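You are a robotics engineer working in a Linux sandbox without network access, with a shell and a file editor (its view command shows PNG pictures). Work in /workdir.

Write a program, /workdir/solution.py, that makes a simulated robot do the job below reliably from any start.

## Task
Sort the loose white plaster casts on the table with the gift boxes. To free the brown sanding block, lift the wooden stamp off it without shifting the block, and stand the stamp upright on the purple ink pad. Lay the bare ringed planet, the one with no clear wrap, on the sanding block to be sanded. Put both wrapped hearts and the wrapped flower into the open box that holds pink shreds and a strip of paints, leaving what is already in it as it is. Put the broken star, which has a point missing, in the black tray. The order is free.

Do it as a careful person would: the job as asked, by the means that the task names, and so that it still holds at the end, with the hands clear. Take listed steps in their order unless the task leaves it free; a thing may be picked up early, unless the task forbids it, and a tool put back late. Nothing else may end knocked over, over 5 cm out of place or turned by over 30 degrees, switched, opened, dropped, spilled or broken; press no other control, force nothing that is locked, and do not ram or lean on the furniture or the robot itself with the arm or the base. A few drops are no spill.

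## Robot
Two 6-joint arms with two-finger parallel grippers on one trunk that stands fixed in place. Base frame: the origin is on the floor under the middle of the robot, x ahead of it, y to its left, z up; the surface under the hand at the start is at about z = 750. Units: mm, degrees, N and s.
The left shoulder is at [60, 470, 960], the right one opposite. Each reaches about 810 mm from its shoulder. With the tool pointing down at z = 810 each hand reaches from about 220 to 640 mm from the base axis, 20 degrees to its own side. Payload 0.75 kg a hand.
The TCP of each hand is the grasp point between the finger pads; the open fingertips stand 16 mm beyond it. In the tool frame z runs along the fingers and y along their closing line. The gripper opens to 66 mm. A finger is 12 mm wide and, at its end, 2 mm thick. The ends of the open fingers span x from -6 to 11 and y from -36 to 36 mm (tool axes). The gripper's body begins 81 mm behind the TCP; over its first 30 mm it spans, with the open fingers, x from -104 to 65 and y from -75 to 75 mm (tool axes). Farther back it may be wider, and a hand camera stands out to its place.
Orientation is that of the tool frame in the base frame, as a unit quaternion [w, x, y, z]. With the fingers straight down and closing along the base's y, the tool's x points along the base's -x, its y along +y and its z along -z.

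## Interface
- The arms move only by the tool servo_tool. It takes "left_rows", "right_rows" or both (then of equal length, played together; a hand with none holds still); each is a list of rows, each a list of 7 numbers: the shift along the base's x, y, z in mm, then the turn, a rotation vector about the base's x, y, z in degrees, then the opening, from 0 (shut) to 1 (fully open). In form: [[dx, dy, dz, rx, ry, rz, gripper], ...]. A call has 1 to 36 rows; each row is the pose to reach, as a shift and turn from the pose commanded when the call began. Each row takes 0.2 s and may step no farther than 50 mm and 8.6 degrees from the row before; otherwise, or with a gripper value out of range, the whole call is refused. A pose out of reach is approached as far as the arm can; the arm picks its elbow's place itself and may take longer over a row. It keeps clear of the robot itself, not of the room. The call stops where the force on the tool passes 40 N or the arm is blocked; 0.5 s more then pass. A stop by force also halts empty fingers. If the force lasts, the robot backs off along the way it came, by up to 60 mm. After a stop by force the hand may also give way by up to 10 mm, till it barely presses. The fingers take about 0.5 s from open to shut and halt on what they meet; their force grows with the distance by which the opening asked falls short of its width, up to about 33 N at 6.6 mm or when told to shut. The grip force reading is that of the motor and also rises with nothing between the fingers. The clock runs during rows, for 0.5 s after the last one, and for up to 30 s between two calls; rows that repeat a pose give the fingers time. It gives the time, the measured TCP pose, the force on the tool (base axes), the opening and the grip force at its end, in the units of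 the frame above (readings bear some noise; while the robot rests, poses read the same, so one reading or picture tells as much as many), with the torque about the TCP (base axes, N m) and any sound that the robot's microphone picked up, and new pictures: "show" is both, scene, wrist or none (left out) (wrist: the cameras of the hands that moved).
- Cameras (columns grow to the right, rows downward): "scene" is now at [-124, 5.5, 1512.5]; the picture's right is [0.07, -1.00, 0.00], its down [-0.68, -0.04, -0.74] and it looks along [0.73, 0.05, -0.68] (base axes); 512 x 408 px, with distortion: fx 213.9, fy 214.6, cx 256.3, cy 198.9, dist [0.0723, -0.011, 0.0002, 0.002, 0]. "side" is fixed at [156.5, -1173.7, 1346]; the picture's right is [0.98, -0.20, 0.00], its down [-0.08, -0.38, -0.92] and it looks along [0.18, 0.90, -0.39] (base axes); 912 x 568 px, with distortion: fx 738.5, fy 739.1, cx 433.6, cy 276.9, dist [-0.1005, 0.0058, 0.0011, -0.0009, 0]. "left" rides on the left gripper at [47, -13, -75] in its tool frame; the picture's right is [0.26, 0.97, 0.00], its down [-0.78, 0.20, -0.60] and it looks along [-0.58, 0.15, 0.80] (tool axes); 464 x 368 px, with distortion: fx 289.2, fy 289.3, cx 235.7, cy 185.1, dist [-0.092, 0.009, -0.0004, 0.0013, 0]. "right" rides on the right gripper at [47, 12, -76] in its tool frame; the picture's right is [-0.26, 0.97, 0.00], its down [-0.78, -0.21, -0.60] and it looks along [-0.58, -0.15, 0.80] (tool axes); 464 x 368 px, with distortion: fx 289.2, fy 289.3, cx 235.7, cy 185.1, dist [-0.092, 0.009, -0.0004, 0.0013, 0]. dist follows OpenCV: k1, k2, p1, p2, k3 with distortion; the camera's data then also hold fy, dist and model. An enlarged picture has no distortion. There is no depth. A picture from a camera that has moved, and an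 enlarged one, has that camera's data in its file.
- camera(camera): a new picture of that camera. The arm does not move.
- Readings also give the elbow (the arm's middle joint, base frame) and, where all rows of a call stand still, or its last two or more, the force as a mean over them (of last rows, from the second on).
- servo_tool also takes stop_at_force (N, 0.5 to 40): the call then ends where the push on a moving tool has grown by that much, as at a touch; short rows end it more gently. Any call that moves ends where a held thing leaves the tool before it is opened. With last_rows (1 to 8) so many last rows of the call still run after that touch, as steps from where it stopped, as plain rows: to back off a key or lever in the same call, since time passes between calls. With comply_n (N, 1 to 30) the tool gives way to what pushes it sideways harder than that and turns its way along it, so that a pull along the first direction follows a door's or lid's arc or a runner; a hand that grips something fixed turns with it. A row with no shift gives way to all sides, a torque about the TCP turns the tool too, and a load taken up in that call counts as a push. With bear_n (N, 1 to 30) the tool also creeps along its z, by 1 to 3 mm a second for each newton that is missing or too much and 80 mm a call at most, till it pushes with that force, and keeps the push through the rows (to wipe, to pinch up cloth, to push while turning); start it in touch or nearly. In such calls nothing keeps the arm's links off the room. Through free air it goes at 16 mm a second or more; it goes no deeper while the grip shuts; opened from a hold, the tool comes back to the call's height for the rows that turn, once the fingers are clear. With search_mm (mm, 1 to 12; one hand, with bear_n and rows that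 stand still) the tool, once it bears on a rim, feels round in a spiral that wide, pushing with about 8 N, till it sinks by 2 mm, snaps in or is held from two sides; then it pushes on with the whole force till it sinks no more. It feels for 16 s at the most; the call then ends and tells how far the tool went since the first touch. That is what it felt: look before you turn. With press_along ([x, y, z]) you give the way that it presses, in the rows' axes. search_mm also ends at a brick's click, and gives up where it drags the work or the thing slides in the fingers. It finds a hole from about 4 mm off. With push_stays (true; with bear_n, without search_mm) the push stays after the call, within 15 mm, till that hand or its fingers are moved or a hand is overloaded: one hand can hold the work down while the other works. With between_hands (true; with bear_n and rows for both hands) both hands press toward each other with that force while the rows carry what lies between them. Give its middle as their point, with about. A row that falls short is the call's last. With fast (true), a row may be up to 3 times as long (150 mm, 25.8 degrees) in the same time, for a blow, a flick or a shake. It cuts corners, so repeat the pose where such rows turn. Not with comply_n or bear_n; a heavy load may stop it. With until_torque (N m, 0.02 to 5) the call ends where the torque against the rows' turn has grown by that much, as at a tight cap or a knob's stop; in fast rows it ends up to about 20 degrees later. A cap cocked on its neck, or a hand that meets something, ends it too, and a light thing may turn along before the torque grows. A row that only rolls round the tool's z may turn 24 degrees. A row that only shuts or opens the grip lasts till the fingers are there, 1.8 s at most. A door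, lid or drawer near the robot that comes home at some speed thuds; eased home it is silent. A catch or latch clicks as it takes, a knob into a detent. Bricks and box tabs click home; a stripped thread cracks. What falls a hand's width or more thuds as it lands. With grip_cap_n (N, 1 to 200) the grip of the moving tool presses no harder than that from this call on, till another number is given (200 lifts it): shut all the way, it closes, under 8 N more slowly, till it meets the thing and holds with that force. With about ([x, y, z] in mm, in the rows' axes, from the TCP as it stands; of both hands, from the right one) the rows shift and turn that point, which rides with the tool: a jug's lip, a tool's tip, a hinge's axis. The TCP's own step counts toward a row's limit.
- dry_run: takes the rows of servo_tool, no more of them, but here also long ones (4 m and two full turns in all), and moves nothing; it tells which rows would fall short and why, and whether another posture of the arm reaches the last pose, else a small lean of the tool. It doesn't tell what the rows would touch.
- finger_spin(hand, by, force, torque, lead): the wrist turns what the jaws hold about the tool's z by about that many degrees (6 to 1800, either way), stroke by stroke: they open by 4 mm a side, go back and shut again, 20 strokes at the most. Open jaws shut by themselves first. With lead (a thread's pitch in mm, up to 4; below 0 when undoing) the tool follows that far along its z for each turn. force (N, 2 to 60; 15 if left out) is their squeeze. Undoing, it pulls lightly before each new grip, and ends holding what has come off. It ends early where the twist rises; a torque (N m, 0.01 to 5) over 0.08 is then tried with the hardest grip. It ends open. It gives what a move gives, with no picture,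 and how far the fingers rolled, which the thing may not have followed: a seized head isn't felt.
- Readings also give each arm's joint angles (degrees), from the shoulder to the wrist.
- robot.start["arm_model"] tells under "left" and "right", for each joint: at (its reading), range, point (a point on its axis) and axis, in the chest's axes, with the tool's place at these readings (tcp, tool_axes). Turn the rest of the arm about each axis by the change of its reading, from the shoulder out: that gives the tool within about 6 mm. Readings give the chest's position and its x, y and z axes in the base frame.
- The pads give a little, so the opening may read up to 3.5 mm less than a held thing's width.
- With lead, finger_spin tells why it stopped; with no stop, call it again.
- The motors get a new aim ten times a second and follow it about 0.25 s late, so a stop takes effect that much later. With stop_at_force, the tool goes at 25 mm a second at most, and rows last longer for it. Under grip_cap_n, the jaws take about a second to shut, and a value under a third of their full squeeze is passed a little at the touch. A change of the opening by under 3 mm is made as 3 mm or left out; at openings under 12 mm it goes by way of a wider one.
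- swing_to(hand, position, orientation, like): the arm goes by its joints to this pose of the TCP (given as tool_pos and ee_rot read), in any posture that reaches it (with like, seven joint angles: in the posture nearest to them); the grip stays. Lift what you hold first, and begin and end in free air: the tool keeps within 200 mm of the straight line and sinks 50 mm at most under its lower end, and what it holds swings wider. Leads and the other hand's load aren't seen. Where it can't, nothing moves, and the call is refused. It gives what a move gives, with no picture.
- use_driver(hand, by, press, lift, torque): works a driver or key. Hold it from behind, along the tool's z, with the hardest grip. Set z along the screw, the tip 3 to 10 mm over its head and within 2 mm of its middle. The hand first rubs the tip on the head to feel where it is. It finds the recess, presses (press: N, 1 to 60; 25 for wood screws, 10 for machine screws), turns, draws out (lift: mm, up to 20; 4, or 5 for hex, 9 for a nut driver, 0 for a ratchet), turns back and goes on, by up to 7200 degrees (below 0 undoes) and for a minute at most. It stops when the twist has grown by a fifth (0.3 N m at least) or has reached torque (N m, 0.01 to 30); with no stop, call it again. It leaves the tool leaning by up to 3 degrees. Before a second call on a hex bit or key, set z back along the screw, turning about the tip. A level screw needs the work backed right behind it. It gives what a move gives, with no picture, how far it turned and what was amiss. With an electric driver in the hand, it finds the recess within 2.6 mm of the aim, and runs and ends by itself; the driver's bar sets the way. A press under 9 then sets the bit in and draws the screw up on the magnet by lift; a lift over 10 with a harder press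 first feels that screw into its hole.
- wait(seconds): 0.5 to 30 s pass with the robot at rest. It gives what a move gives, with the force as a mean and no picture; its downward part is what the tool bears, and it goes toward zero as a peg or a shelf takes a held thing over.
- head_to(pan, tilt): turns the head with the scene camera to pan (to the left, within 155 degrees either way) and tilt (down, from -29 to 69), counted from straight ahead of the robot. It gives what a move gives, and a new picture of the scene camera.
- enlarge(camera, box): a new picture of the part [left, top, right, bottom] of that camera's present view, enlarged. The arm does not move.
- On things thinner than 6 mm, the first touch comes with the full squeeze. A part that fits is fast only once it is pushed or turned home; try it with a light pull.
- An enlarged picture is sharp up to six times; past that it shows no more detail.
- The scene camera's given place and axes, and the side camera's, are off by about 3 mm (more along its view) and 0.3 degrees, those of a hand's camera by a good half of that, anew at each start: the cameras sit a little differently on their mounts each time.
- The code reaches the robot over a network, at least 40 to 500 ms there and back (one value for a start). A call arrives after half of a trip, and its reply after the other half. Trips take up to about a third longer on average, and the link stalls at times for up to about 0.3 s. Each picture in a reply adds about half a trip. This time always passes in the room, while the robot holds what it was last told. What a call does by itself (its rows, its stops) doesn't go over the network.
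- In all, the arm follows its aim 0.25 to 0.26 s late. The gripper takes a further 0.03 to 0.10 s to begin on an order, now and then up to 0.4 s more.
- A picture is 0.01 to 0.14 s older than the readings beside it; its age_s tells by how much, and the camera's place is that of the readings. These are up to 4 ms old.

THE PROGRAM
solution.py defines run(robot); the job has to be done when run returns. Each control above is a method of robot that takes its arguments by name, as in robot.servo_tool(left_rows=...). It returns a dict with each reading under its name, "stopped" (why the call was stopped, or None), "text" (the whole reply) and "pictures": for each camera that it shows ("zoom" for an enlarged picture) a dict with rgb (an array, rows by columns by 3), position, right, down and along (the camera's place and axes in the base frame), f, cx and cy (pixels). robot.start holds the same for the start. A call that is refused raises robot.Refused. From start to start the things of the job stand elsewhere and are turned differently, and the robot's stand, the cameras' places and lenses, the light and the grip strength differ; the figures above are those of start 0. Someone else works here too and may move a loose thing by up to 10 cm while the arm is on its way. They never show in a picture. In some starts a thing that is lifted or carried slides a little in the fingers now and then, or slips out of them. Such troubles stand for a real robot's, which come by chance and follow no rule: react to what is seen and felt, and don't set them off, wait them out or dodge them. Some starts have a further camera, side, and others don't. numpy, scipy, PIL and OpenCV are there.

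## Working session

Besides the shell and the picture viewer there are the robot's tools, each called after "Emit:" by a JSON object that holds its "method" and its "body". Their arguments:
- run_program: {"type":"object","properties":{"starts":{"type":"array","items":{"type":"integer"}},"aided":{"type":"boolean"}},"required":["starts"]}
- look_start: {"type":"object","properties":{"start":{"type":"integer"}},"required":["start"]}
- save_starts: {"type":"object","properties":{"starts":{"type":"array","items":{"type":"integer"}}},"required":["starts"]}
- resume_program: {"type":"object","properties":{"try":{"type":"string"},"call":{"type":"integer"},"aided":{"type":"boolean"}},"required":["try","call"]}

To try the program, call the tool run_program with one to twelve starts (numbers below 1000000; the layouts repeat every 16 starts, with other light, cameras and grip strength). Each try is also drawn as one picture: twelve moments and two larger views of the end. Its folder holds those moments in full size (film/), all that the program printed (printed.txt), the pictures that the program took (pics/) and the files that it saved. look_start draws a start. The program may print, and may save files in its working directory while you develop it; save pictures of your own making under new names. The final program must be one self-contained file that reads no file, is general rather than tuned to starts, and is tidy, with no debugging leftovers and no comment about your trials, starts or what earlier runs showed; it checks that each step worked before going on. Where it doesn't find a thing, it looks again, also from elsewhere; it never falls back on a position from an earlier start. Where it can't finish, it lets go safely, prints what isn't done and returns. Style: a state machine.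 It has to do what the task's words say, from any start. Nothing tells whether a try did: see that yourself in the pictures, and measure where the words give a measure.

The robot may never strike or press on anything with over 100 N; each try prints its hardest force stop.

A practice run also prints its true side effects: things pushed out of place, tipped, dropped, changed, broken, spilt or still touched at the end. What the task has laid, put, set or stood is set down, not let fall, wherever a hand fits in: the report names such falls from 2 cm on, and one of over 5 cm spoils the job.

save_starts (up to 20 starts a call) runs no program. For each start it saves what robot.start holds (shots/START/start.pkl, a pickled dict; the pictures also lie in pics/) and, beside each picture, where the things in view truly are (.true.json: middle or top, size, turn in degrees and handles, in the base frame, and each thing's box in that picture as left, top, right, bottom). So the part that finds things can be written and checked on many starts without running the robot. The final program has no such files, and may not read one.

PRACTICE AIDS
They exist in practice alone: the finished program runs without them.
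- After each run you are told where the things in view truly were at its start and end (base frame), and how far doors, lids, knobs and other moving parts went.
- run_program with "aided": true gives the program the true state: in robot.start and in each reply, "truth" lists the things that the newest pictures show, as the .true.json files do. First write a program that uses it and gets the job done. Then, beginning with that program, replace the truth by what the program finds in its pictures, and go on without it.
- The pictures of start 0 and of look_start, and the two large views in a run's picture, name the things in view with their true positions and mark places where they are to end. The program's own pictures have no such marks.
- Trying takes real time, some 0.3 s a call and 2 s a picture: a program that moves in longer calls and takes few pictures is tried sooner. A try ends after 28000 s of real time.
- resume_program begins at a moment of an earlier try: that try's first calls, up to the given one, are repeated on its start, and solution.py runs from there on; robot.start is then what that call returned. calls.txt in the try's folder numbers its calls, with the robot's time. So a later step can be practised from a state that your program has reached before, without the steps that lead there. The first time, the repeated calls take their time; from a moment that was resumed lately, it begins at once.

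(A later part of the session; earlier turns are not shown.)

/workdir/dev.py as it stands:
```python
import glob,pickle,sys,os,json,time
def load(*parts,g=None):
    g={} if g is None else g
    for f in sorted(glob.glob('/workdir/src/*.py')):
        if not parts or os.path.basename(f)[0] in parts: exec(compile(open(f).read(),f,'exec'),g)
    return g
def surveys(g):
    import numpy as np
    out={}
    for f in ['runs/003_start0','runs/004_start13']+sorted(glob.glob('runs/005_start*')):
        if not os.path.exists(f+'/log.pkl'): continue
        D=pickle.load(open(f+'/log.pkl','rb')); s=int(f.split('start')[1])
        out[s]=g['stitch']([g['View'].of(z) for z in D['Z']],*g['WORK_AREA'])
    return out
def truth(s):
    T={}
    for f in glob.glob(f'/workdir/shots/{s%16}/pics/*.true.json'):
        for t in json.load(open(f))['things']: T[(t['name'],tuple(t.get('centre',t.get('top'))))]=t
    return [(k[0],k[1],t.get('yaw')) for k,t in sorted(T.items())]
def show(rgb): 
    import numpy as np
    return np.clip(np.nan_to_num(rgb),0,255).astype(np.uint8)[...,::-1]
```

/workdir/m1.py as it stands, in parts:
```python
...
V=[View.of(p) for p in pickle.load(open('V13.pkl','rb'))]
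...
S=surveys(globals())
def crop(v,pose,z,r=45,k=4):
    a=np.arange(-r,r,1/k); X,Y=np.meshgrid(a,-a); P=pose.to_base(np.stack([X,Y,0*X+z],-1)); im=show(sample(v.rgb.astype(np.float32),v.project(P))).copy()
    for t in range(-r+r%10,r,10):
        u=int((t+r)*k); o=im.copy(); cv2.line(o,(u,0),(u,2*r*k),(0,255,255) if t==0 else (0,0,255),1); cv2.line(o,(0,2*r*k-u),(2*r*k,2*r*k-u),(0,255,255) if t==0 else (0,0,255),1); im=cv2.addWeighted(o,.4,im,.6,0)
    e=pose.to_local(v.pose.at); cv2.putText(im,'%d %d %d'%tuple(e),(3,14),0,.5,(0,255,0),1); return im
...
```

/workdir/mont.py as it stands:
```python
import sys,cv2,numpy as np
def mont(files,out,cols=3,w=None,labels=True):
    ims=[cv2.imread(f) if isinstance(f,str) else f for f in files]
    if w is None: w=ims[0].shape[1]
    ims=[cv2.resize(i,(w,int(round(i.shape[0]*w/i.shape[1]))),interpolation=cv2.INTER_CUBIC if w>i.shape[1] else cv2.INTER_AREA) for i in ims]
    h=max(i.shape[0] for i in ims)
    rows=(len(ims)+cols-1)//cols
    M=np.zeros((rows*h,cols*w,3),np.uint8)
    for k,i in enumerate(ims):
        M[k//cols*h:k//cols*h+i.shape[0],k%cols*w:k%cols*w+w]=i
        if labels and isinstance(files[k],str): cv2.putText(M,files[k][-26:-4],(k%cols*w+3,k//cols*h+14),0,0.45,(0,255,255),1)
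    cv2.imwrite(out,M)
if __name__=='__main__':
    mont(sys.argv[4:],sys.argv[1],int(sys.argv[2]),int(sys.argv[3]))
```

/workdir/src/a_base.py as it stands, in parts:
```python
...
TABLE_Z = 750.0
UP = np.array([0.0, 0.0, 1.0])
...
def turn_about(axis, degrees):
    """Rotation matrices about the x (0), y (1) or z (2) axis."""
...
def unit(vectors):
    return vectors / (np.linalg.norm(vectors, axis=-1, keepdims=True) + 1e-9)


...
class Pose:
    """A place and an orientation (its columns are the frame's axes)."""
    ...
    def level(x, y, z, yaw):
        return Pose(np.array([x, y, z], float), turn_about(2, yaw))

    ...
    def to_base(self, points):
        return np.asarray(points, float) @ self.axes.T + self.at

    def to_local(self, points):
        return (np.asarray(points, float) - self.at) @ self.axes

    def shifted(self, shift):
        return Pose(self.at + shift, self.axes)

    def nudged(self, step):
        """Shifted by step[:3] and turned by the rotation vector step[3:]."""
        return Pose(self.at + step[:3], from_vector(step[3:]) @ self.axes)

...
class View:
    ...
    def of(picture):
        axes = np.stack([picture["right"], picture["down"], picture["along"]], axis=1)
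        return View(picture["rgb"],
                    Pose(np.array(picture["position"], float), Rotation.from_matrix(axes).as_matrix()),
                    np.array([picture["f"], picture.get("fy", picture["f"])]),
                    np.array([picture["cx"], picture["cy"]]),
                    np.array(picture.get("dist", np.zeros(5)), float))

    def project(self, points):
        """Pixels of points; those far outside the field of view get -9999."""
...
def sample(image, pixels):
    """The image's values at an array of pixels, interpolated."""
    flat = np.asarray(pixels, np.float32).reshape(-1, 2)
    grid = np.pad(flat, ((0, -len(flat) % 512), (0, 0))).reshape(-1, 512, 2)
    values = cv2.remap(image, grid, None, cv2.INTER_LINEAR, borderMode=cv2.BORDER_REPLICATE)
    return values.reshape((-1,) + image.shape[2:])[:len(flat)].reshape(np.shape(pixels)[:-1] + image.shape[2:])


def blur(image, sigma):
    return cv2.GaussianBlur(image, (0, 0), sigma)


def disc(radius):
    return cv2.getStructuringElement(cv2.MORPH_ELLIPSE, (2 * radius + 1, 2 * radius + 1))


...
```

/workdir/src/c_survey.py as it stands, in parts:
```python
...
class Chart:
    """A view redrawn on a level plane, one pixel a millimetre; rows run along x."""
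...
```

View /workdir/v/a.png

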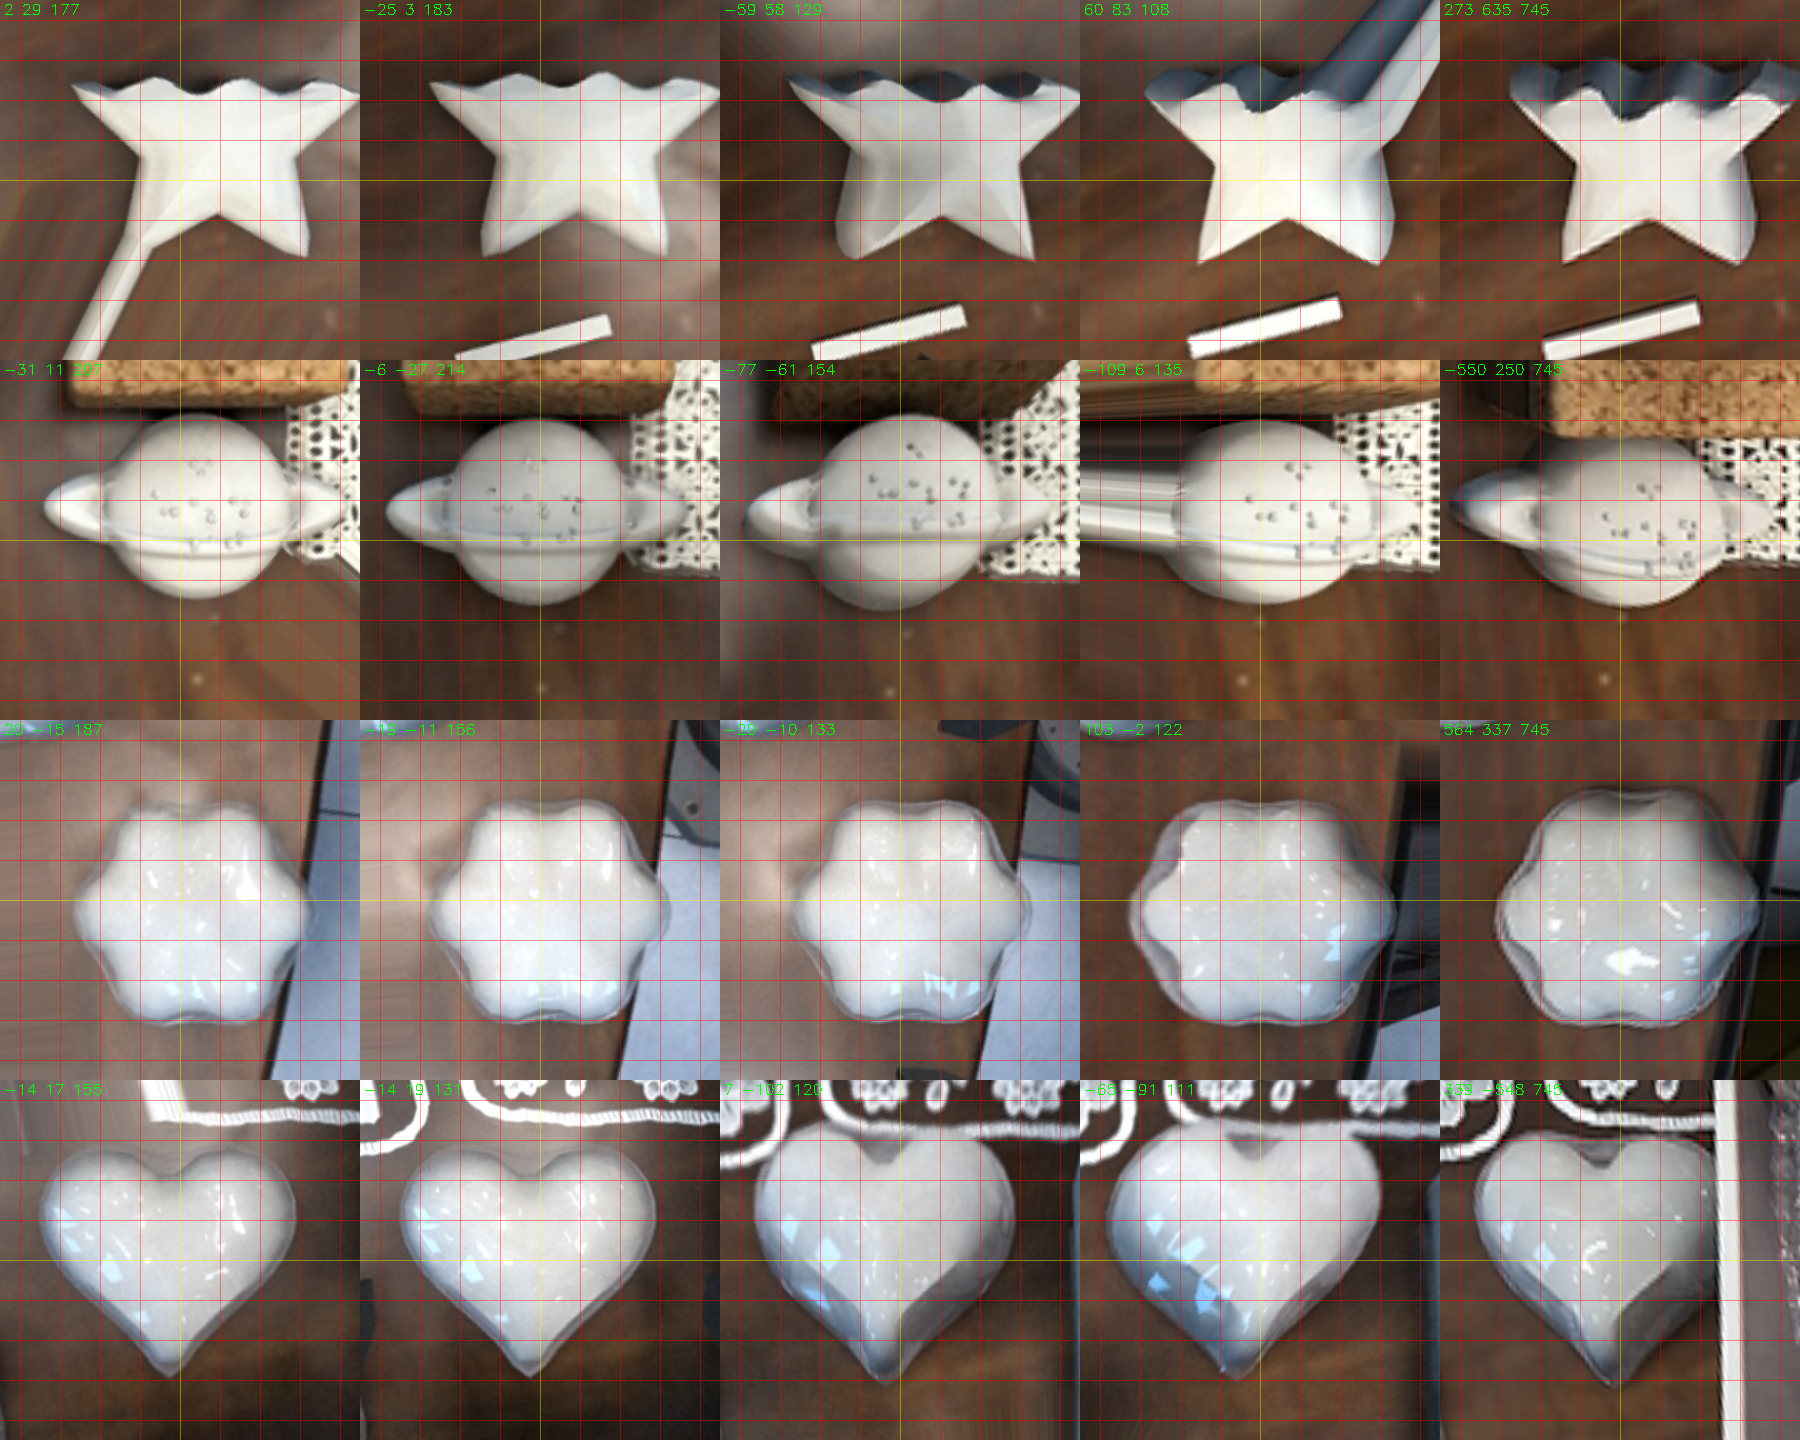

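```bash
cd /workdir; cat > m2.py <<'E'
from m1 import *
s=S[13]
def fr(x,y,yaw=0): return Pose.level(x,y,750,yaw)
ims=[crop(s,fr(415,-170),31,70,3),crop(V[6],fr(415,-170),31,70,3),crop(s,fr(410,-76),14,70,3),crop(s,fr(413,10),32,70,3)]
ims+=[crop(s,fr(414,-170),z,70,3) for z in (50,95)]+[crop(V[6],fr(414,-170),z,70,3) for z in (50,95)]
mont(ims,'v/a.png',4)
ims=[crop(s,fr(530,-320,-89),z,90,3) for z in (0,22)]+[crop(s,fr(382,179,2),55,135,2),crop(S[16],fr(332,229,2),55,135,2),crop(S[16],fr(503,-286,65),22,90,3),crop(V[22],fr(382,179,2),42,135,2)]
mont(ims,'v/b.png',3)
for k,v in S.items():
    T={}
    for n,c,yaw in truth(k): T.setdefault(n,[]).append(np.array(c))
    b=T['sample box'][0]*[1,1,0]
    P=dict(wood=b+[40,-700,750],woodL=b+[55,290,750],pad=T['ink pad'][0]+[0,0,8],padrim=T['ink pad'][0]+[-47,0,0],block=T['sanding block'][0]+[0,42,15],knob=T['stamp'][0]+[0,0,30],sponge=b+[15,-205,782],tray=T['black tray'][0],star=T['broken plaster star'][0]+[0,0,8],flower=T['wrapped plaster flower'][0]+[0,0,8],planet=T['plaster planet'][0]+[0,0,8],front=b+[-56,0,780],lid=b+[75,0,850],stack=b+[110,200,780],floor=b+[-70,-200,750])
    o=[]
    for n,p in P.items():
        g=np.stack(np.meshgrid(np.arange(-3,4),np.arange(-3,4),[0]),-1).reshape(-1,3); c=np.nan_to_num(np.median(sample(v.rgb.astype(np.float32),v.project(p+g)),0)); o.append('%s %d,%d,%d'%(n,*c))
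    print(k,' '.join(o))
E
python3 m2.py
```

```text
right [ 0.4 -1.8  2.4 -0.8  3.3 -4.6 23.1 12.5 -3.4] 4.435963921713665
left [ 0.8  0.7  0.5  0.1 -0.8  0.2  0.2 -1.9  4.4] 2.4664610650483523
0 wood 78,50,37 woodL 67,46,38 pad 59,43,66 padrim 49,44,53 block 154,114,77 knob 191,143,101 sponge 55,82,59 tray 29,26,27 star 191,178,174 flower 172,167,171 planet 212,197,191 front 59,67,77 lid 82,69,53 stack 72,83,94 floor 49,56,70
13 wood 94,63,43 woodL 74,55,46 pad 66,52,76 padrim 29,29,38 block 154,119,81 knob 201,157,103 sponge 61,95,67 tray 38,37,36 star 231,226,216 flower 202,203,202 planet 217,212,202 front 72,88,102 lid 90,82,63 stack 80,99,114 floor 54,65,81
16 wood 83,58,42 woodL 67,53,46 pad 59,48,74 padrim 77,78,90 block 158,127,88 knob 192,158,112 sponge 54,93,65 tray 28,29,30 star 232,233,227 flower 165,180,191 planet 206,207,202 front 68,83,97 lid 84,79,63 stack 76,96,111 floor 0,0,0
17 wood 86,56,41 woodL 65,47,40 pad 61,46,71 padrim 45,33,25 block 164,125,85 knob 153,121,84 sponge 58,88,63 tray 31,29,30 star 219,214,212 flower 186,190,198 planet 212,204,197 front 63,74,86 lid 82,73,56 stack 68,84,98 floor 51,60,74
18 wood 80,55,42 woodL 63,50,43 pad 59,47,75 padrim 89,87,101 block 155,123,86 knob 189,154,113 sponge 54,89,65 tray 29,29,31 star 219,218,217 flower 185,195,201 planet 208,206,206 front 65,78,87 lid 82,76,59 stack 151,157,161 floor 0,0,0
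19 wood 87,59,42 woodL 66,50,41 pad 65,53,77 padrim 20,18,25 block 168,132,92 knob 208,170,122 sponge 59,93,66 tray 31,30,30 star 236,232,224 flower 190,197,200 planet 224,219,211 front 70,84,96 lid 87,80,62 stack 79,98,113 floor 50,61,74
20 wood 78,54,41 woodL 62,48,41 pad 60,50,74 padrim 76,75,86 block 156,126,89 knob 187,153,108 sponge 54,88,65 tray 31,31,33 star 224,228,228 flower 175,184,191 planet 215,216,213 front 68,84,98 lid 81,76,60 stack 70,91,108 floor 50,64,81
22 wood 79,58,45 woodL 46,37,32 pad 44,35,56 padrim 57,57,66 block 117,95,67 knob 145,117,80 sponge 41,70,50 tray 24,25,26 star 200,202,203 flower 129,138,147 planet 161,164,163 front 0,0,0 lid 59,56,44 stack 74,87,98 floor 0,0,0
23 wood 95,64,45 woodL 103,102,103 pad 70,56,80 padrim 73,61,85 block 184,143,95 knob 198,152,98 sponge 62,97,68 tray 40,40,39 star 88,56,38 flower 195,203,208 planet 242,236,225 front 78,94,107 lid 89,81,62 stack 73,82,92 floor 57,69,85
```

View /workdir/v/a.png

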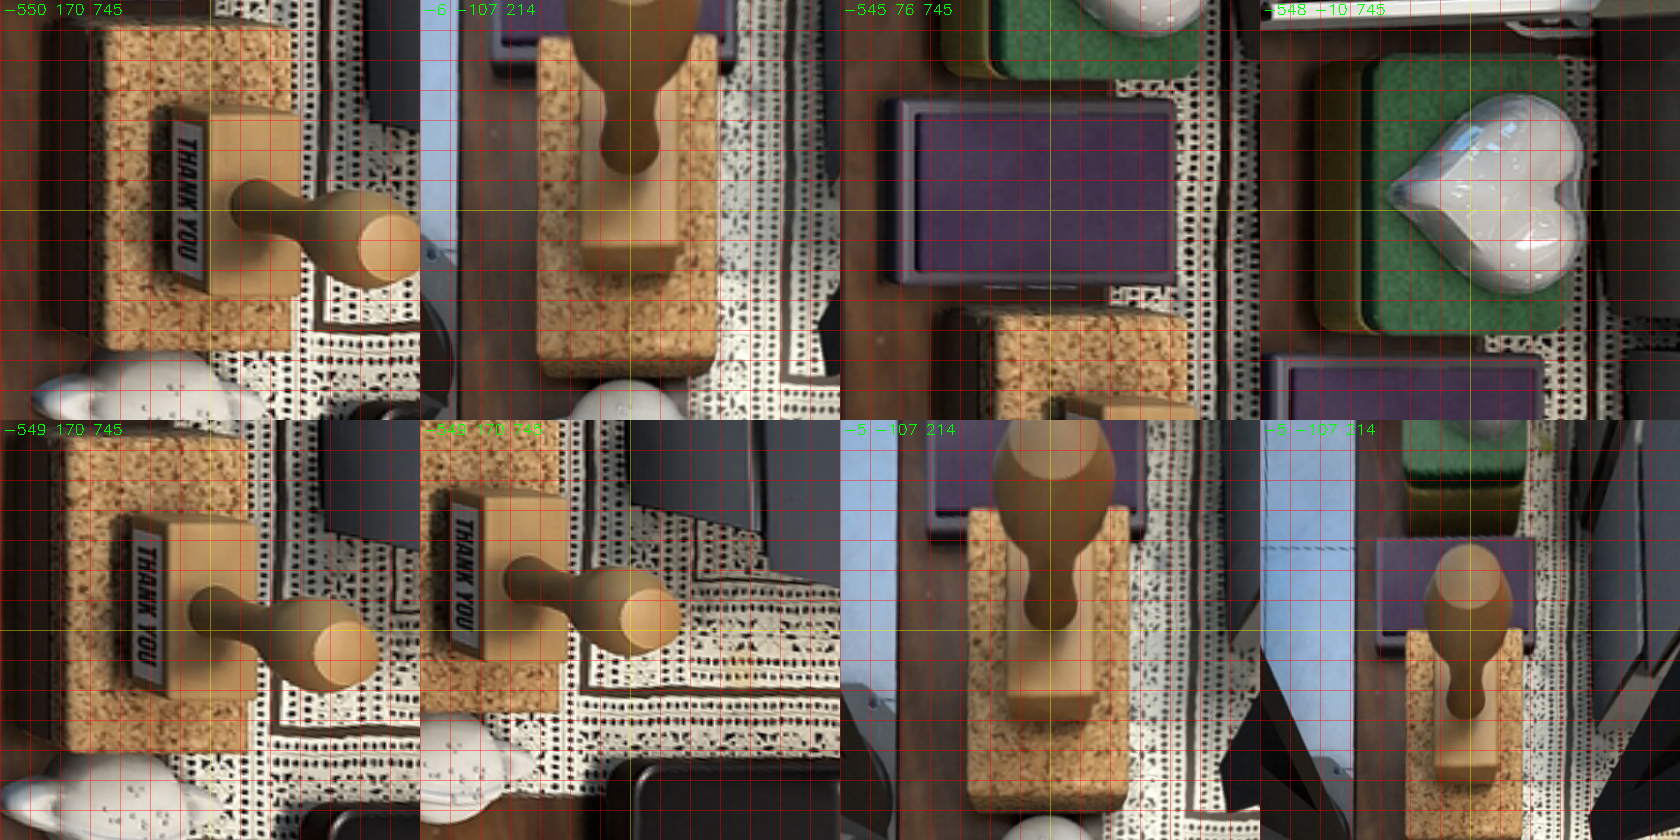

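View /workdir/v/b.png

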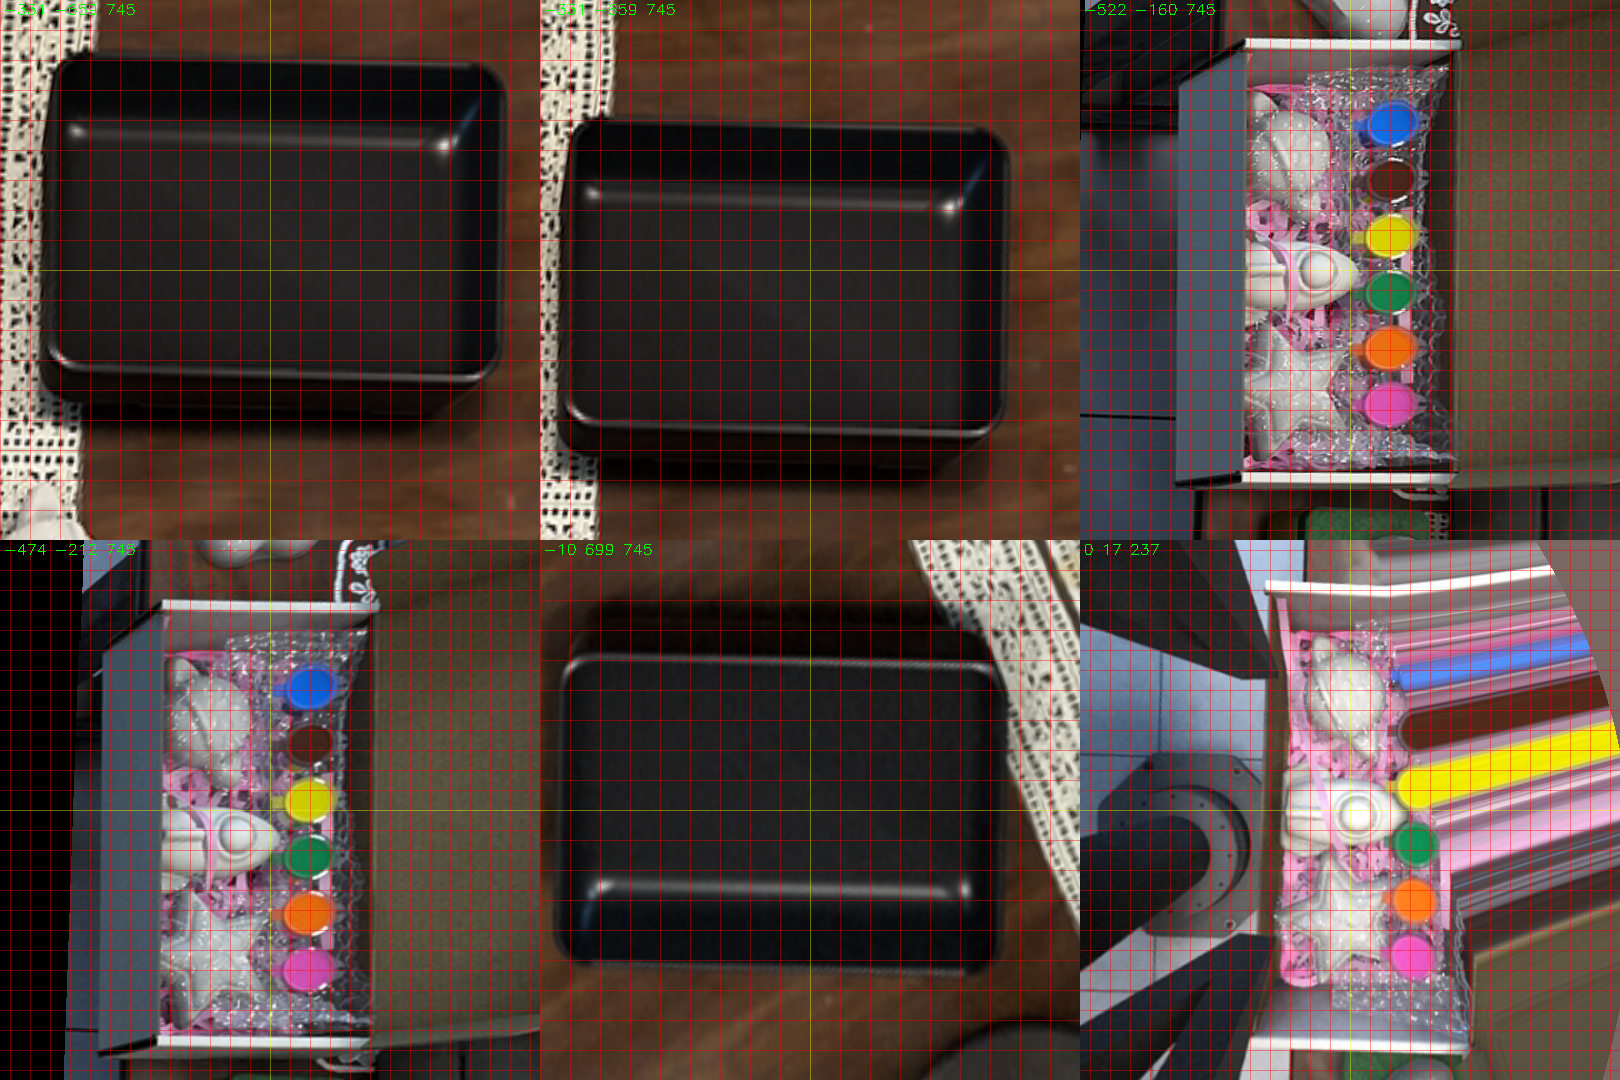

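```bash
cd /workdir; python3 - <<'E'
from m1 import *
for k in (0,2,3,8):
    T=json.load(open(glob.glob(f'shots/{k}/pics/*scene.true.json')[0]))['things']
    if k==0:
        for t in T:
            if 'pot' in t['name'] or 'box' in t['name']: print({a:b for a,b in t.items() if a!='box'})
G={}
for f in sorted(glob.glob('runs/005*/log.pkl')):
    D=pickle.load(open(f,'rb')); box=np.array([t['top'] for t in D['truth'] if t['name']=='sample box'][0])
    for t in D['truth']:
        if 'pot' not in t['name'] and t['name'] not in G: G[t['name']]=(np.array(t.get('centre',t.get('top')))-box*[1,1,0],t.get('size'))
print(G)
for s in range(16):
    T={}
    for n,c,yaw in truth(s): T.setdefault(n,[]).append((np.array(c),yaw))
    b=T['sample box'][0][0]*[1,1,0]
    print(s,b[:2],*[(n[-6:],(c-b)[:2].astype(int).tolist(),yaw) for n in ('wrapped plaster heart','wrapped plaster flower','broken plaster star','black tray') for c,yaw in T.get(n,[]) if c[2]<780])
E
```

```text
right [ 0.4 -1.8  2.4 -0.8  3.3 -4.6 23.1 12.5 -3.4] 4.435963921713665
left [ 0.8  0.7  0.5  0.1 -0.8  0.2  0.2 -1.9  4.4] 2.4664610650483523
{'name': 'sample box', 'top': [332.0, 229.0, 753.0], 'size': [203.0, 98.0], 'yaw': -88.0}
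{'name': 'sample box tuck flap', 'centre': [426.0, 232.0, 928.0], 'handles': [[427.0, 232.0, 951.0]], 'moves': 'turns', 'axis': [-0.03, 1.0, 0.0], 'pivot': [431.0, 232.0, 903.0], 'now': 59.0, 'shut_open': [0.0, 90.0]}
{'name': 'sample box lid', 'centre': [406.0, 231.0, 855.0], 'handles': [[430.0, 232.0, 904.0]], 'moves': 'turns', 'axis': [-0.03, 1.0, 0.0], 'pivot': [386.0, 231.0, 805.0], 'now': 115.0, 'shut_open': [0.0, 150.0]}
{'name': 'green paint pot lid', 'centre': [359.0, 216.0, 797.0], 'handles': [[345.0, 216.0, 792.0]], 'moves': 'turns', 'axis': [-0.03, 1.0, 0.0], 'pivot': [373.0, 217.0, 800.0], 'now': -0.0, 'shut_open': [0.0, 160.0]}
{'name': 'yellow paint pot lid', 'centre': [358.0, 245.0, 797.0], 'handles': [[344.0, 245.0, 792.0]], 'moves': 'turns', 'axis': [-0.03, 1.0, 0.0], 'pivot': [372.0, 245.0, 800.0], 'now': -0.0, 'shut_open': [0.0, 160.0]}
{'name': 'orange paint pot lid', 'centre': [359.0, 188.0, 797.0], 'handles': [[346.0, 187.0, 792.0]], 'moves': 'turns', 'axis': [-0.03, 1.0, 0.0], 'pivot': [373.0, 188.0, 800.0], 'now': -0.0, 'shut_open': [0.0, 160.0]}
{'name': 'brown paint pot lid', 'centre': [357.0, 274.0, 797.0], 'handles': [[344.0, 273.0, 792.0]], 'moves': 'turns', 'axis': [-0.03, 1.0, 0.0], 'pivot': [371.0, 274.0, 800.0], 'now': -0.0, 'shut_open': [0.0, 160.0]}
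{'stamp': (array([  32., -349.,  820.]), [60.0, 30.0, 78.0]), 'ink pad': (array([  28., -255.,  757.]), [94.0, 64.0, 13.0]), 'wrapped plaster heart': (array([ 23., 191., 760.]), [55.0, 54.0, 20.0]), 'sample box': (array([  0.,   0., 753.]), [203.0, 98.0]), 'wrapped plaster flower': (array([ 34., 342., 761.]), [60.0, 44.0, 20.0]), 'plaster planet': (array([  33., -429.,  761.]), [76.0, 46.0, 19.0]), 'sanding block': (array([  33., -349.,  766.]), [110.0, 62.0, 30.0]), 'broken plaster star': (array([  -7., -604.,  759.]), [66.0, 44.0, 18.0]), 'black tray': (array([ 171., -515.,  754.]), [130.0, 86.0]), 'gift box lid': (array([210., 323., 965.]), None), 'gift box': (array([210., 307., 948.]), [225.0, 109.0, 56.0]), 'sample box tuck flap': (array([ 94.,   3., 928.]), None), 'sample box lid': (array([ 74.,   2., 855.]), None), 'wrapped plaster star': (array([ -5., -59., 779.]), [74.0, 71.0, 20.0]), 'card offcut': (array([  68., -629.,  751.]), [40.0, 6.0, 2.0]), 'sponge': (array([  33., -169.,  767.]), None)}
0 [332. 229.] (' heart', [23, 191], -169.0) ('flower', [34, 342], -17.0) ('r star', [-7, -604], 80.0) ('k tray', [171, -515], 65.0)
1 [382.  79.] (' heart', [7, 171], 93.0) ('flower', [16, 317], 115.0) ('r star', [11, -542], -129.0) ('k tray', [148, -499], -89.0)
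2 [332. 179.] (' heart', [-6, 166], -167.0) ('flower', [21, 308], -155.0) ('r star', [5, -514], -176.0) ('k tray', [169, -508], 88.0)
3 [382.  29.] (' heart', [13, 194], -158.0) ('flower', [20, 302], -78.0) ('r star', [17, -531], 21.0) ('k tray', [172, -501], 165.0)
4 [382.  79.] (' heart', [11, 224], 176.0) ('flower', [34, 320], -38.0) ('r star', [27, -521], 160.0) ('k tray', [148, -499], -89.0)
5 [282.  79.] (' heart', [30, 169], -1.0) ('flower', [4, 296], 16.0) ('r star', [-1, -555], 32.0) ('k tray', [148, -499], -89.0)
6 [282. 179.] (' heart', [-12, 161], 93.0) ('flower', [16, 367], 88.0) ('r star', [12, -527], 143.0) ('k tray', [187, -509], 91.0)
7 [382.  79.] (' heart', [31, 161], -90.0) ('flower', [28, 233], 4.0) ('r star', [12, -538], 93.0) ('k tray', [148, -499], -89.0)
8 [432. 129.] (' heart', [2, 215], 175.0) ('flower', [33, 310], -36.0) ('r star', [29, -630], 117.0) ('k tray', [148, -499], -89.0)
9 [432.  79.] (' heart', [26, 171], -179.0) ('flower', [22, 278], -149.0) ('r star', [0, -593], 10.0) ('k tray', [152, -509], 101.0)
10 [382. 179.] (' heart', [24, 281], -73.0) ('flower', [23, 369], -66.0) ('r star', [19, -663], -1.0) ('k tray', [180, -521], 70.0)
11 [332. 129.] (' heart', [-5, 181], -57.0) ('flower', [4, 285], -20.0) ('r star', [108, -624], 94.0) ('k tray', [148, -499], -89.0)
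12 [282. 129.] (' heart', [14, 166], -9.0) ('flower', [-1, 258], 3.0) ('r star', [4, -558], 160.0) ('k tray', [148, -499], -89.0)
13 [382. 179.] (' heart', [31, 161], -90.0) ('flower', [-5, 234], -172.0) ('r star', [26, -608], 75.0) ('k tray', [148, -499], -89.0)
14 [282. 229.] (' heart', [10, 206], 116.0) ('flower', [21, 306], -46.0) ('r star', [0, -590], -81.0) ('k tray', [148, -499], -89.0)
15 [382. 179.] (' heart', [31, 161], -90.0) ('flower', [7, 262], 91.0) ('r star', [48, -506], 4.0) ('k tray', [148, -499], -89.0)
```

```bash
cd /workdir; cat > src/d_things.py <<'E'
# --------------------------------------------------------------------------
# What the things look like and how they can be held
# --------------------------------------------------------------------------

def ring(radius, count=36):
    """A closed outline; the radius is a number or a function of the angle in radians."""
    angles = np.linspace(0, 2 * np.pi, count, endpoint=False)
    return np.stack([np.cos(angles), np.sin(angles)], axis=1) * np.c_[radius(angles) if callable(radius) else radius]


def oblong(length, width, corner=2.0):
    arc = ring(corner, 16) @ turn_about(2, 11.25)[:2, :2].T
    return arc + np.sign(arc) * [length / 2 - corner, width / 2 - corner]


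def mirrored(half):
    return np.array(half + [(-x, y) for x, y in reversed(half) if x], float)


def layers(outline, profile):
    """Level slices through a body, from an outline and its (height, scale) profile."""
    heights, scales = np.transpose(profile)
    levels = np.linspace(heights[0], heights[-1], int(np.ceil((heights[-1] - heights[0]) / 2)) + 1)
    return [np.c_[outline * np.interp(z, heights, scales), np.full(len(outline), z)] for z in levels]


@dataclass(frozen=True)
class Grip:
    """A way to hold a thing, in its own frame."""
    at: tuple           # where the fingertips meet, seen from above, and how high they stand
    across: float       # direction of the closing line
    width: float
    opening: float


@dataclass(frozen=True, eq=False)
class Kind:
    name: str
    colour: str         # the key of its picture in Colours
    slices: list        # the part of it that shows in that colour
    period: float       # the turn after which it looks the same
    core: float         # radius of the largest disc of its colour
    solids: list        # x, y, half length, half width, rounding, bottom, top
    grips: list = field(default_factory=list)

    @property
    def height(self):
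        return max(solid[-1] for solid in self.solids)


DOME = [(0, 1.0), (9, 1.0), (14, 0.85), (18, 0.5)]
HEART = Kind("heart", "plaster",
             layers(mirrored([(0, -28.5), (6, -23), (19, -10), (27, -1), (30.5, 6), (31, 12), (29, 19), (24, 24.5),
                              (17, 27), (9, 26), (0, 22.5)]), DOME), 360, 15,
             [(15, 11, 17, 17, 17, 0, 20), (-15, 11, 17, 17, 17, 0, 20), (0, -1, 20, 20, 20, 0, 20),
              (0, -20, 8, 8, 8, 0, 18)],
             [Grip((7, 3, 2), 44, 55, 66), Grip((-7, 3, 2), 136, 55, 66)])
FLOWER = Kind("flower", "plaster", layers(ring(lambda a: 27.4 + 1.7 * np.cos(6 * a), 72), DOME), 60, 17,
              [(0, 0, 29, 29, 29, 0, 20)], [Grip((0, 0, 2), across, 53, 66) for across in (30, 90, 150)])
STAR = Kind("broken star", "plaster",
            layers(np.array([(0, -15.7), (22.3, -26.5), (19.3, -2), (36.5, 15), (28, 17.5), (16.7, 13.5), (6.3, 19),
                             (-3.7, 15), (-14.2, 18.7), (-25.7, 15.5), (-37, 16), (-19.7, -2), (-22.7, -26.5)]), DOME),
            360, 11,
            [(0, -3, 21, 22, 3, 0, 18), (0, 12, 36, 7, 5, 0, 16)],
            [Grip((0, -4, 2), 0, 39, 60), Grip((0, 2, 2), 90, 33, 58)])
PLANET = Kind("planet", "plaster",
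              layers(ring(23.0), DOME) + layers(ring(1.0) * [38, 11.5], [(0, 1.0), (8, 1.0), (12, 0.85)]), 180, 14,
              [(0, 0, 23, 23, 23, 0, 20), (0, 0, 38, 8, 8, 0, 14)], [Grip((0, 0, 2), 90, 46, 62)])
STAMP = Kind("stamp", "smooth tan",
             layers(oblong(61, 31), [(25, 1.0)])
             + layers(ring(1.0), [(25, 8.5), (40, 7), (50, 10), (58, 14), (65, 15), (72, 13.8), (78, 10.5)]), 180, 9,
             [(0, 0, 30.5, 15.5, 1, 0, 25), (0, 0, 15, 15, 15, 25, 78)],
             [Grip((0, 0, 43), across, 30, 60) for across in range(0, 180, 15)])
BLOCK = Kind("sanding block", "tan", layers(oblong(109, 62, 3), [(31, 1.0)]), 180, 22, [(0, 0, 55, 31, 3, 0, 31)])
PAD = Kind("ink pad", "purple", layers(oblong(87, 55), [(14, 1.0)]), 180, 20, [(0, 0, 47, 32, 2, 0, 14.5)])
SPONGE = Kind("sponge", "green", layers(oblong(94, 66, 6), [(32, 1.0)]), 180, 28, [(0, 0, 47, 33, 5, 0, 32)])
TRAY = Kind("black tray", "black", layers(oblong(148, 104, 11), [(0, 0.92), (28, 1.0)]), 180, 38,
            [(0, side * 48, 74, 4, 0, 0, 29) for side in (-1, 1)] + [(side * 70, 0, 4, 52, 0, 0, 29) for side in (-1, 1)])
BOX = Kind("open box", "paints", layers(oblong(108, 222), [(0, 1.0), (55, 1.0)]), 360, 0,
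           [(side * 52, 0, 2, 111, 0, 0, 56) for side in (-1, 1)] + [(0, side * 107, 54, 4, 0, 0, 56) for side in (-1, 1)]
           + [(0, 0, 52, 105, 0, 0, 38), (27, 0, 14, 86, 10, 0, 50)])
CASTS = (HEART, FLOWER, STAR, PLANET)
TRAY_FLOOR = 4.0
PAINT_POTS = {"pink": -71.0, "orange": -42.5, "grass": -14.0, "yellow": 14.5, "blue": 72.0}
PAINT_ROW, PAINT_TOP = 26.5, 50.0


@dataclass(frozen=True, eq=False)
class Thing:
    """A thing where it was seen; its frame lies under its middle."""
    kind: Kind
    pose: Pose
    score: float = 1.0

    def outlines(self):
        return [self.pose.to_base(points) for points in self.kind.slices]

    def covers(self, point, margin=0.0):
        """Whether the point lies over the thing, that far inside its edge."""
        half = np.abs(np.concatenate(self.kind.slices)[:, :2]).max(axis=0)
        return bool((np.abs(self.pose.to_local(point)[:2]) < half - margin).all())
E
cat > src/e_find.py <<'E'
# --------------------------------------------------------------------------
# Finding things by colour and outline
# --------------------------------------------------------------------------

WOOD = np.log([78.0, 55.0, 42.0])


def ramp(values, zero, one):
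    return np.clip((values - zero) / (one - zero), 0, 1)


def colour_shares(chart):
    """How far each pixel has each colour (0 to 1), with the table's wood as the reference."""
    logs = np.log(blur(chart.rgb, 0.6) + 2)
    warm, yellow = logs[..., 0] - logs[..., 1], logs[..., 1] - logs[..., 2]
    wood = chart.seen & (np.abs(warm - 0.38) < 0.14) & (np.abs(yellow - 0.25) < 0.25) & (logs[..., 0] > 3.6)
    if wood.sum() > 500:
        logs += (WOOD - np.median(logs[wood], axis=0)).astype(np.float32)
    red, green, blue = np.moveaxis(logs, -1, 0)
    warm, yellow = red - green, green - blue
    grain = np.sqrt(blur((green - blur(green, 1.5)) ** 2, 1.5))
    tan = ramp(warm, 0.06, 0.13) * ramp(yellow, 0.17, 0.27)
    shares = {
        "plaster": ramp(blue, 3.85, 4.95) * ramp(red - blue, 0.55, 0.3),
        "tan": tan * ramp(blur(green, 1.2), 4.2, 4.55),
        "smooth tan": tan * ramp(green, 4.0, 4.4) * ramp(cv2.erode(grain, disc(3)), 0.04, 0.02),
        "purple": ramp(-yellow, 0.15, 0.33) * ramp(warm, 0.03, 0.14) * ramp(green, 4.7, 4.4),
        "green": ramp(-warm, 0.15, 0.35) * ramp(yellow, 0.05, 0.2),
        "black": ramp(red, 4.1, 3.7) * ramp(np.abs(red - blue + 0.1), 0.65, 0.35),
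        "pink": ramp(warm, 0.55, 0.7) * ramp(-yellow, 0.4, 0.55),
        "orange": ramp(warm, 0.45, 0.6) * ramp(yellow, 0.7, 0.9) * ramp(red, 4.6, 4.9),
        "grass": ramp(-warm, 0.8, 1.0) * ramp(yellow, 0.2, 0.35),
        "yellow": ramp(warm, 0.3, 0.2) * ramp(yellow, 0.8, 1.1) * ramp(green, 4.6, 4.9),
        "blue": ramp(-yellow, 0.45, 0.6) * ramp(-warm, 0.6, 0.9),
    }
    return {name: (share * chart.seen).astype(np.float32) for name, share in shares.items()}


def silhouette(chart, outlines, shape, offset=0.0, scale=1):
    mask = np.zeros(shape, np.uint8)
    for points in outlines:
        pixels = np.clip((chart.pixels(points) - offset) * scale, -3e4, 3e4)
        cv2.fillPoly(mask, [np.round(pixels * 16).astype(np.int32)], 1, shift=4)
    return mask


class Finder:
    """Looks for things in one chart."""

    def __init__(self, chart):
        self.chart = chart
        self.shares = colour_shares(chart)
        self.clear = chart.seen.astype(np.float32)

    def hide(self, outlines):
        """Leaves out what lies behind or on a body."""
        self.clear[cv2.dilate(silhouette(self.chart, outlines, self.clear.shape), disc(1)) > 0] = 0

    def spots(self, colour, radius, least, count):
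        """The pixels round which a disc is filled best by the colour."""
        kernel = disc(int(radius)).astype(np.float32)
        share = self.shares[colour] * self.clear
        if colour == "plaster":
            share = cv2.morphologyEx(share, cv2.MORPH_OPEN, disc(4))
        fill = cv2.filter2D(share, -1, kernel / kernel.sum())
        fill += 0.2 * blur(fill, radius / 2)
        found = []
        while len(found) < count and fill.max() > least:
            found.append(cv2.minMaxLoc(fill)[3])
            cv2.circle(fill, found[-1], int(2.2 * radius), 0, -1)
        return np.array(found, float).reshape(-1, 2)

    def edge(self, thing):
        """Pixels along the thing's silhouette and the outward directions there."""
        outlines = thing.outlines()
        pixels = self.chart.pixels(np.concatenate(outlines))
        corner = pixels.min(axis=0) - 3
        mask = silhouette(self.chart, outlines, (np.ptp(pixels, axis=0)[::-1] * 2 + 14).astype(int), corner, 2)
        line = max(cv2.findContours(mask, cv2.RETR_EXTERNAL, cv2.CHAIN_APPROX_NONE)[0], key=len)[:, 0] / 2 + corner
        along = unit(np.roll(line, -4, axis=0) - np.roll(line, 4, axis=0))
        keep = np.linspace(0, len(line), 90, endpoint=False).astype(int)
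        return line[keep], along[keep, ::-1] * [-1, 1]

    def match(self, thing, reach, step):
        """The thing shifted to where its silhouette meets the most contrast."""
        line, outward = self.edge(thing)
        steps = np.arange(-reach, reach + 1e-6, step)
        shifts = np.stack(np.meshgrid(steps, steps), axis=-1).reshape(-1, 1, 2)
        share, depth = self.shares[thing.kind.colour], 1.0 + step / 2
        inside, outside = line - depth * outward + shifts, line + depth * outward + shifts
        known = sample(self.clear, outside)
        contrast = np.tanh(2.5 * (sample(share, inside) - sample(share, outside)))
        scores = (contrast * known).sum(axis=1) / np.maximum(known.sum(axis=1), 0.7 * len(line))
        best = scores.argmax()
        middle = thing.pose.at + UP * thing.kind.slices[len(thing.kind.slices) // 2][0, 2]
        moved = self.chart.points(self.chart.pixels(middle) + shifts[best, 0], middle[2]) - middle
        return Thing(thing.kind, thing.pose.shifted(moved), float(scores[best]))

    def fit(self, thing, reach, swing):
        """The best match within a reach (mm) and a swing (degrees) of the thing."""
        for step, turn in ((2.0, 8.0), (1.0, 3.0), (0.5, 1.0)):
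            turns = np.arange(-np.floor(swing / turn), np.floor(swing / turn) + 1) * turn
            thing = max((self.match(replace(thing, pose=thing.pose.nudged([0, 0, 0, 0, 0, by])), reach, step)
                         for by in turns), key=lambda found: found.score)
            reach, swing = 1.5 * step, 0.75 * turn
        return thing

    def fit_at(self, kind, pixel, z, rise, reach):
        """The best match of a kind standing at height z, of which a spot that much higher was seen."""
        x, y, _ = self.chart.points(pixel, z + rise)
        return self.fit(Thing(kind, Pose.level(x, y, z, 0.0)), reach, kind.period / 2)

    def box(self):
        """The open box, told by the row of paint pots in it."""
        seen = [(along, self.chart.points(pixel, TABLE_Z + PAINT_TOP)[:2])
                for colour, along in PAINT_POTS.items() for pixel in self.spots(colour, 11, 0.55, 3)]
        best = []
        for (first, start), (second, end) in itertools.combinations(seen, 2):
            if first != second:
                way = unit((end - start) * np.sign(second - first))
                row = [(along, at) for along, at in seen if np.linalg.norm(start + way * (along - first) - at) < 5]
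                best = max(best, row, key=len)
        if len(best) < 3:
            return None
        way, middle = np.polyfit([along for along, _ in best], np.array([at for _, at in best]), 1)
        pose = Pose.level(*middle, TABLE_Z, np.degrees(np.arctan2(-way[0], way[1])))
        return Thing(BOX, pose.shifted(-PAINT_ROW * pose.axes[:, 0]), len(best) / len(PAINT_POTS))
E
cat > t1.py <<'E'
from dev import *
load('a','b','c','d','e',g=globals())
from mont import mont
np.set_printoptions(precision=1,suppress=True,linewidth=200)
S=surveys(globals()); ims=[]
for s in (13,22):
    t=time.time(); F=Finder(Chart.of(S[s],*WORK_AREA,760)); print(time.time()-t); h=F.shares
    ims+=[show(255*np.dstack(x))[::-1,::-1][100:].copy() for x in ([h['plaster']]*3,[h['tan'],h['smooth tan'],h['black']],[h['purple']+h['pink']+h['orange']+h['yellow'],h['green']+h['grass']+h['yellow']+.5*h['orange'],h['purple']+h['blue']])]
mont([ims[i] for i in (0,3,1,4,2,5)],'v/a.png',2,1000)
for s in S:
    F=Finder(Chart.of(S[s],*WORK_AREA,760)); b=F.box(); T={n:(np.array(c),y) for n,c,y in truth(s)}
    o=[s,'box',(b.pose.at-T['sample box'][0])[:2],round(b.pose.yaw,1),b.score]
    for k in (BLOCK,PAD,TRAY,SPONGE):
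        t=time.time()
        r=sorted([F.fit_at(k,p,750,k.height,24) for p in F.spots(k.colour,k.core,0.45,3)],key=lambda t:-t.score)
        c=T[k.name][0] if k.name in T else T['sample box'][0]+[33,-169,0]
        o+=[k.name[-4:],(r[0].pose.at-c)[:2],round(r[0].pose.yaw),[round(x.score,2) for x in r],'%.1fs'%(time.time()-t)]
    r=sorted([F.fit_at(STAMP,p,781,h,14) for p in F.spots(STAMP.colour,STAMP.core,0.6,3) for h in (25,66)],key=lambda t:-t.score)
    o+=['stamp',(r[0].pose.at-T['stamp'][0])[:2],round(r[0].pose.yaw),[round(x.score,2) for x in r]]
    print(*o)
E
python3 t1.py
```

```text
0.13851594924926758
0.1265087127685547
0 box [-1.9  0. ] 0.9 1.0 lock [-4.1 10.7] 90 [0.52, 0.51, 0.35] 0.1s  pad [-3.   0.2] 0 [0.87, 0.47, 0.46] 0.1s tray [-10.2   2.7] 64 [0.57, 0.38, 0.24] 0.2s onge [ 9.8 13.2] -2 [0.39, 0.39] 0.1s stamp [-1.7  3.9] -93 [0.32, 0.27, 0.21, 0.16, 0.14, 0.12]
13 box [-2.8  3.9] 1.6 1.0 lock [-2.6 21.9] -89 [0.45, 0.43, 0.32] 0.1s  pad [-2.3  5.9] 0 [0.76, 0.45, 0.2] 0.1s tray [-8.6 10. ] 89 [0.58, 0.43, 0.4] 0.2s onge [-4.3  5.5] -90 [0.75, 0.39] 0.1s stamp [-3.8  9.9] 96 [0.32, 0.28, 0.18, 0.15, 0.13, 0.12]
16 box [-3.7 -8.1] 1.6 1.0 lock [ -5.  -18.9] 90 [0.52, 0.49, 0.43] 0.1s  pad [-4.  -7.8] 0 [0.9, 0.49, 0.24] 0.1s tray [-8.8 -7.2] 64 [0.65, 0.37, 0.31] 0.2s onge [-5.2 -7.6] -90 [0.78, 0.39] 0.1s stamp [ 210.5 -516.8] -89 [0.38, 0.37, 0.26, 0.14, 0.13, 0.12]
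17 box [ 4.2 -0.2] 0.2 1.0 lock [3.2 9.2] -90 [0.39, 0.35, 0.18] 0.1s  pad [ 4.1 -1.4] 0 [0.93, 0.5, 0.49] 0.1s tray [-0.8  1.3] 89 [0.54, 0.48, 0.39] 0.2s onge [16.1 11.9] -2 [0.4, 0.39] 0.1s stamp [-76.  832.4] -81 [0.42, 0.38, 0.37, 0.19, 0.15, 0.14]
18 box [-6.4 -3.8] 1.7 1.0 lock [-6.   3.4] -89 [0.53, 0.51, 0.35] 0.1s  pad [-5.5 -3.5] 0 [0.9, 0.48, 0.18] 0.1s tray [-9.3 -1.9] 86 [0.69, 0.36, 0.29] 0.2s onge [  6.4 -16.8] 0 [0.39, 0.39] 0.1s stamp [-3.6 -0.5] 87 [0.3, 0.28, 0.22, 0.18, 0.14, 0.13]
19 box [-3.7 -1.3] 1.2 1.0 lock [-1.6  4.8] -89 [0.41, 0.37, 0.32] 0.1s  pad [-1.3 -3.1] 0 [0.96, 0.51, 0.49] 0.1s tray [-4.5 -1.5] -15 [0.52, 0.47, 0.39] 0.2s onge [ 9.3 11.5] 0 [0.39, 0.37] 0.1s stamp [-98.  912.3] -80 [0.55, 0.4, 0.4, 0.22, 0.19, 0.18]
20 box [-4.1  2.1] 0.2 1.0 lock [-86.6 870.8] -81 [0.43, 0.42, 0.41] 0.1s  pad [-4.8  0.6] 0 [0.91, 0.49, 0.19] 0.1s tray [-11.1   1.4] 90 [0.58, 0.46, 0.39] 0.2s onge [-5.8  1.2] 90 [0.77, 0.38] 0.1s stamp [-83.1 830.6] -80 [0.37, 0.35, 0.29, 0.19, 0.15, 0.15]
22 box [-4.1  2.6] 1.3 1.0 lock [-5.1 20.9] -90 [0.39, 0.35, 0.25] 0.1s  pad [-4.2  3.4] 0 [0.81, 0.5, 0.3] 0.1s tray [-9.5  6.4] 90 [0.66, 0.39, 0.33] 0.2s onge [  8.9 -10. ] 0 [0.39, 0.38] 0.1s stamp [-7.   4.3] 90 [0.45, 0.2, 0.18, 0.15, 0.13, 0.12]
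23 box [-12.6  -3.7] 1.1 1.0 lock [-11.8   5.8] -90 [0.48, 0.47, 0.33] 0.1s  pad [-10.8  -1.9] 0 [0.75, 0.49, 0.17] 0.1s tray [-18.4   3.5] 89 [0.55, 0.42, 0.23] 0.2s onge [-13.5  -2.2] -90 [0.78, 0.39] 0.1s stamp [-13.2   2.1] -83 [0.36, 0.34, 0.31, 0.21, 0.2, 0.18]
```

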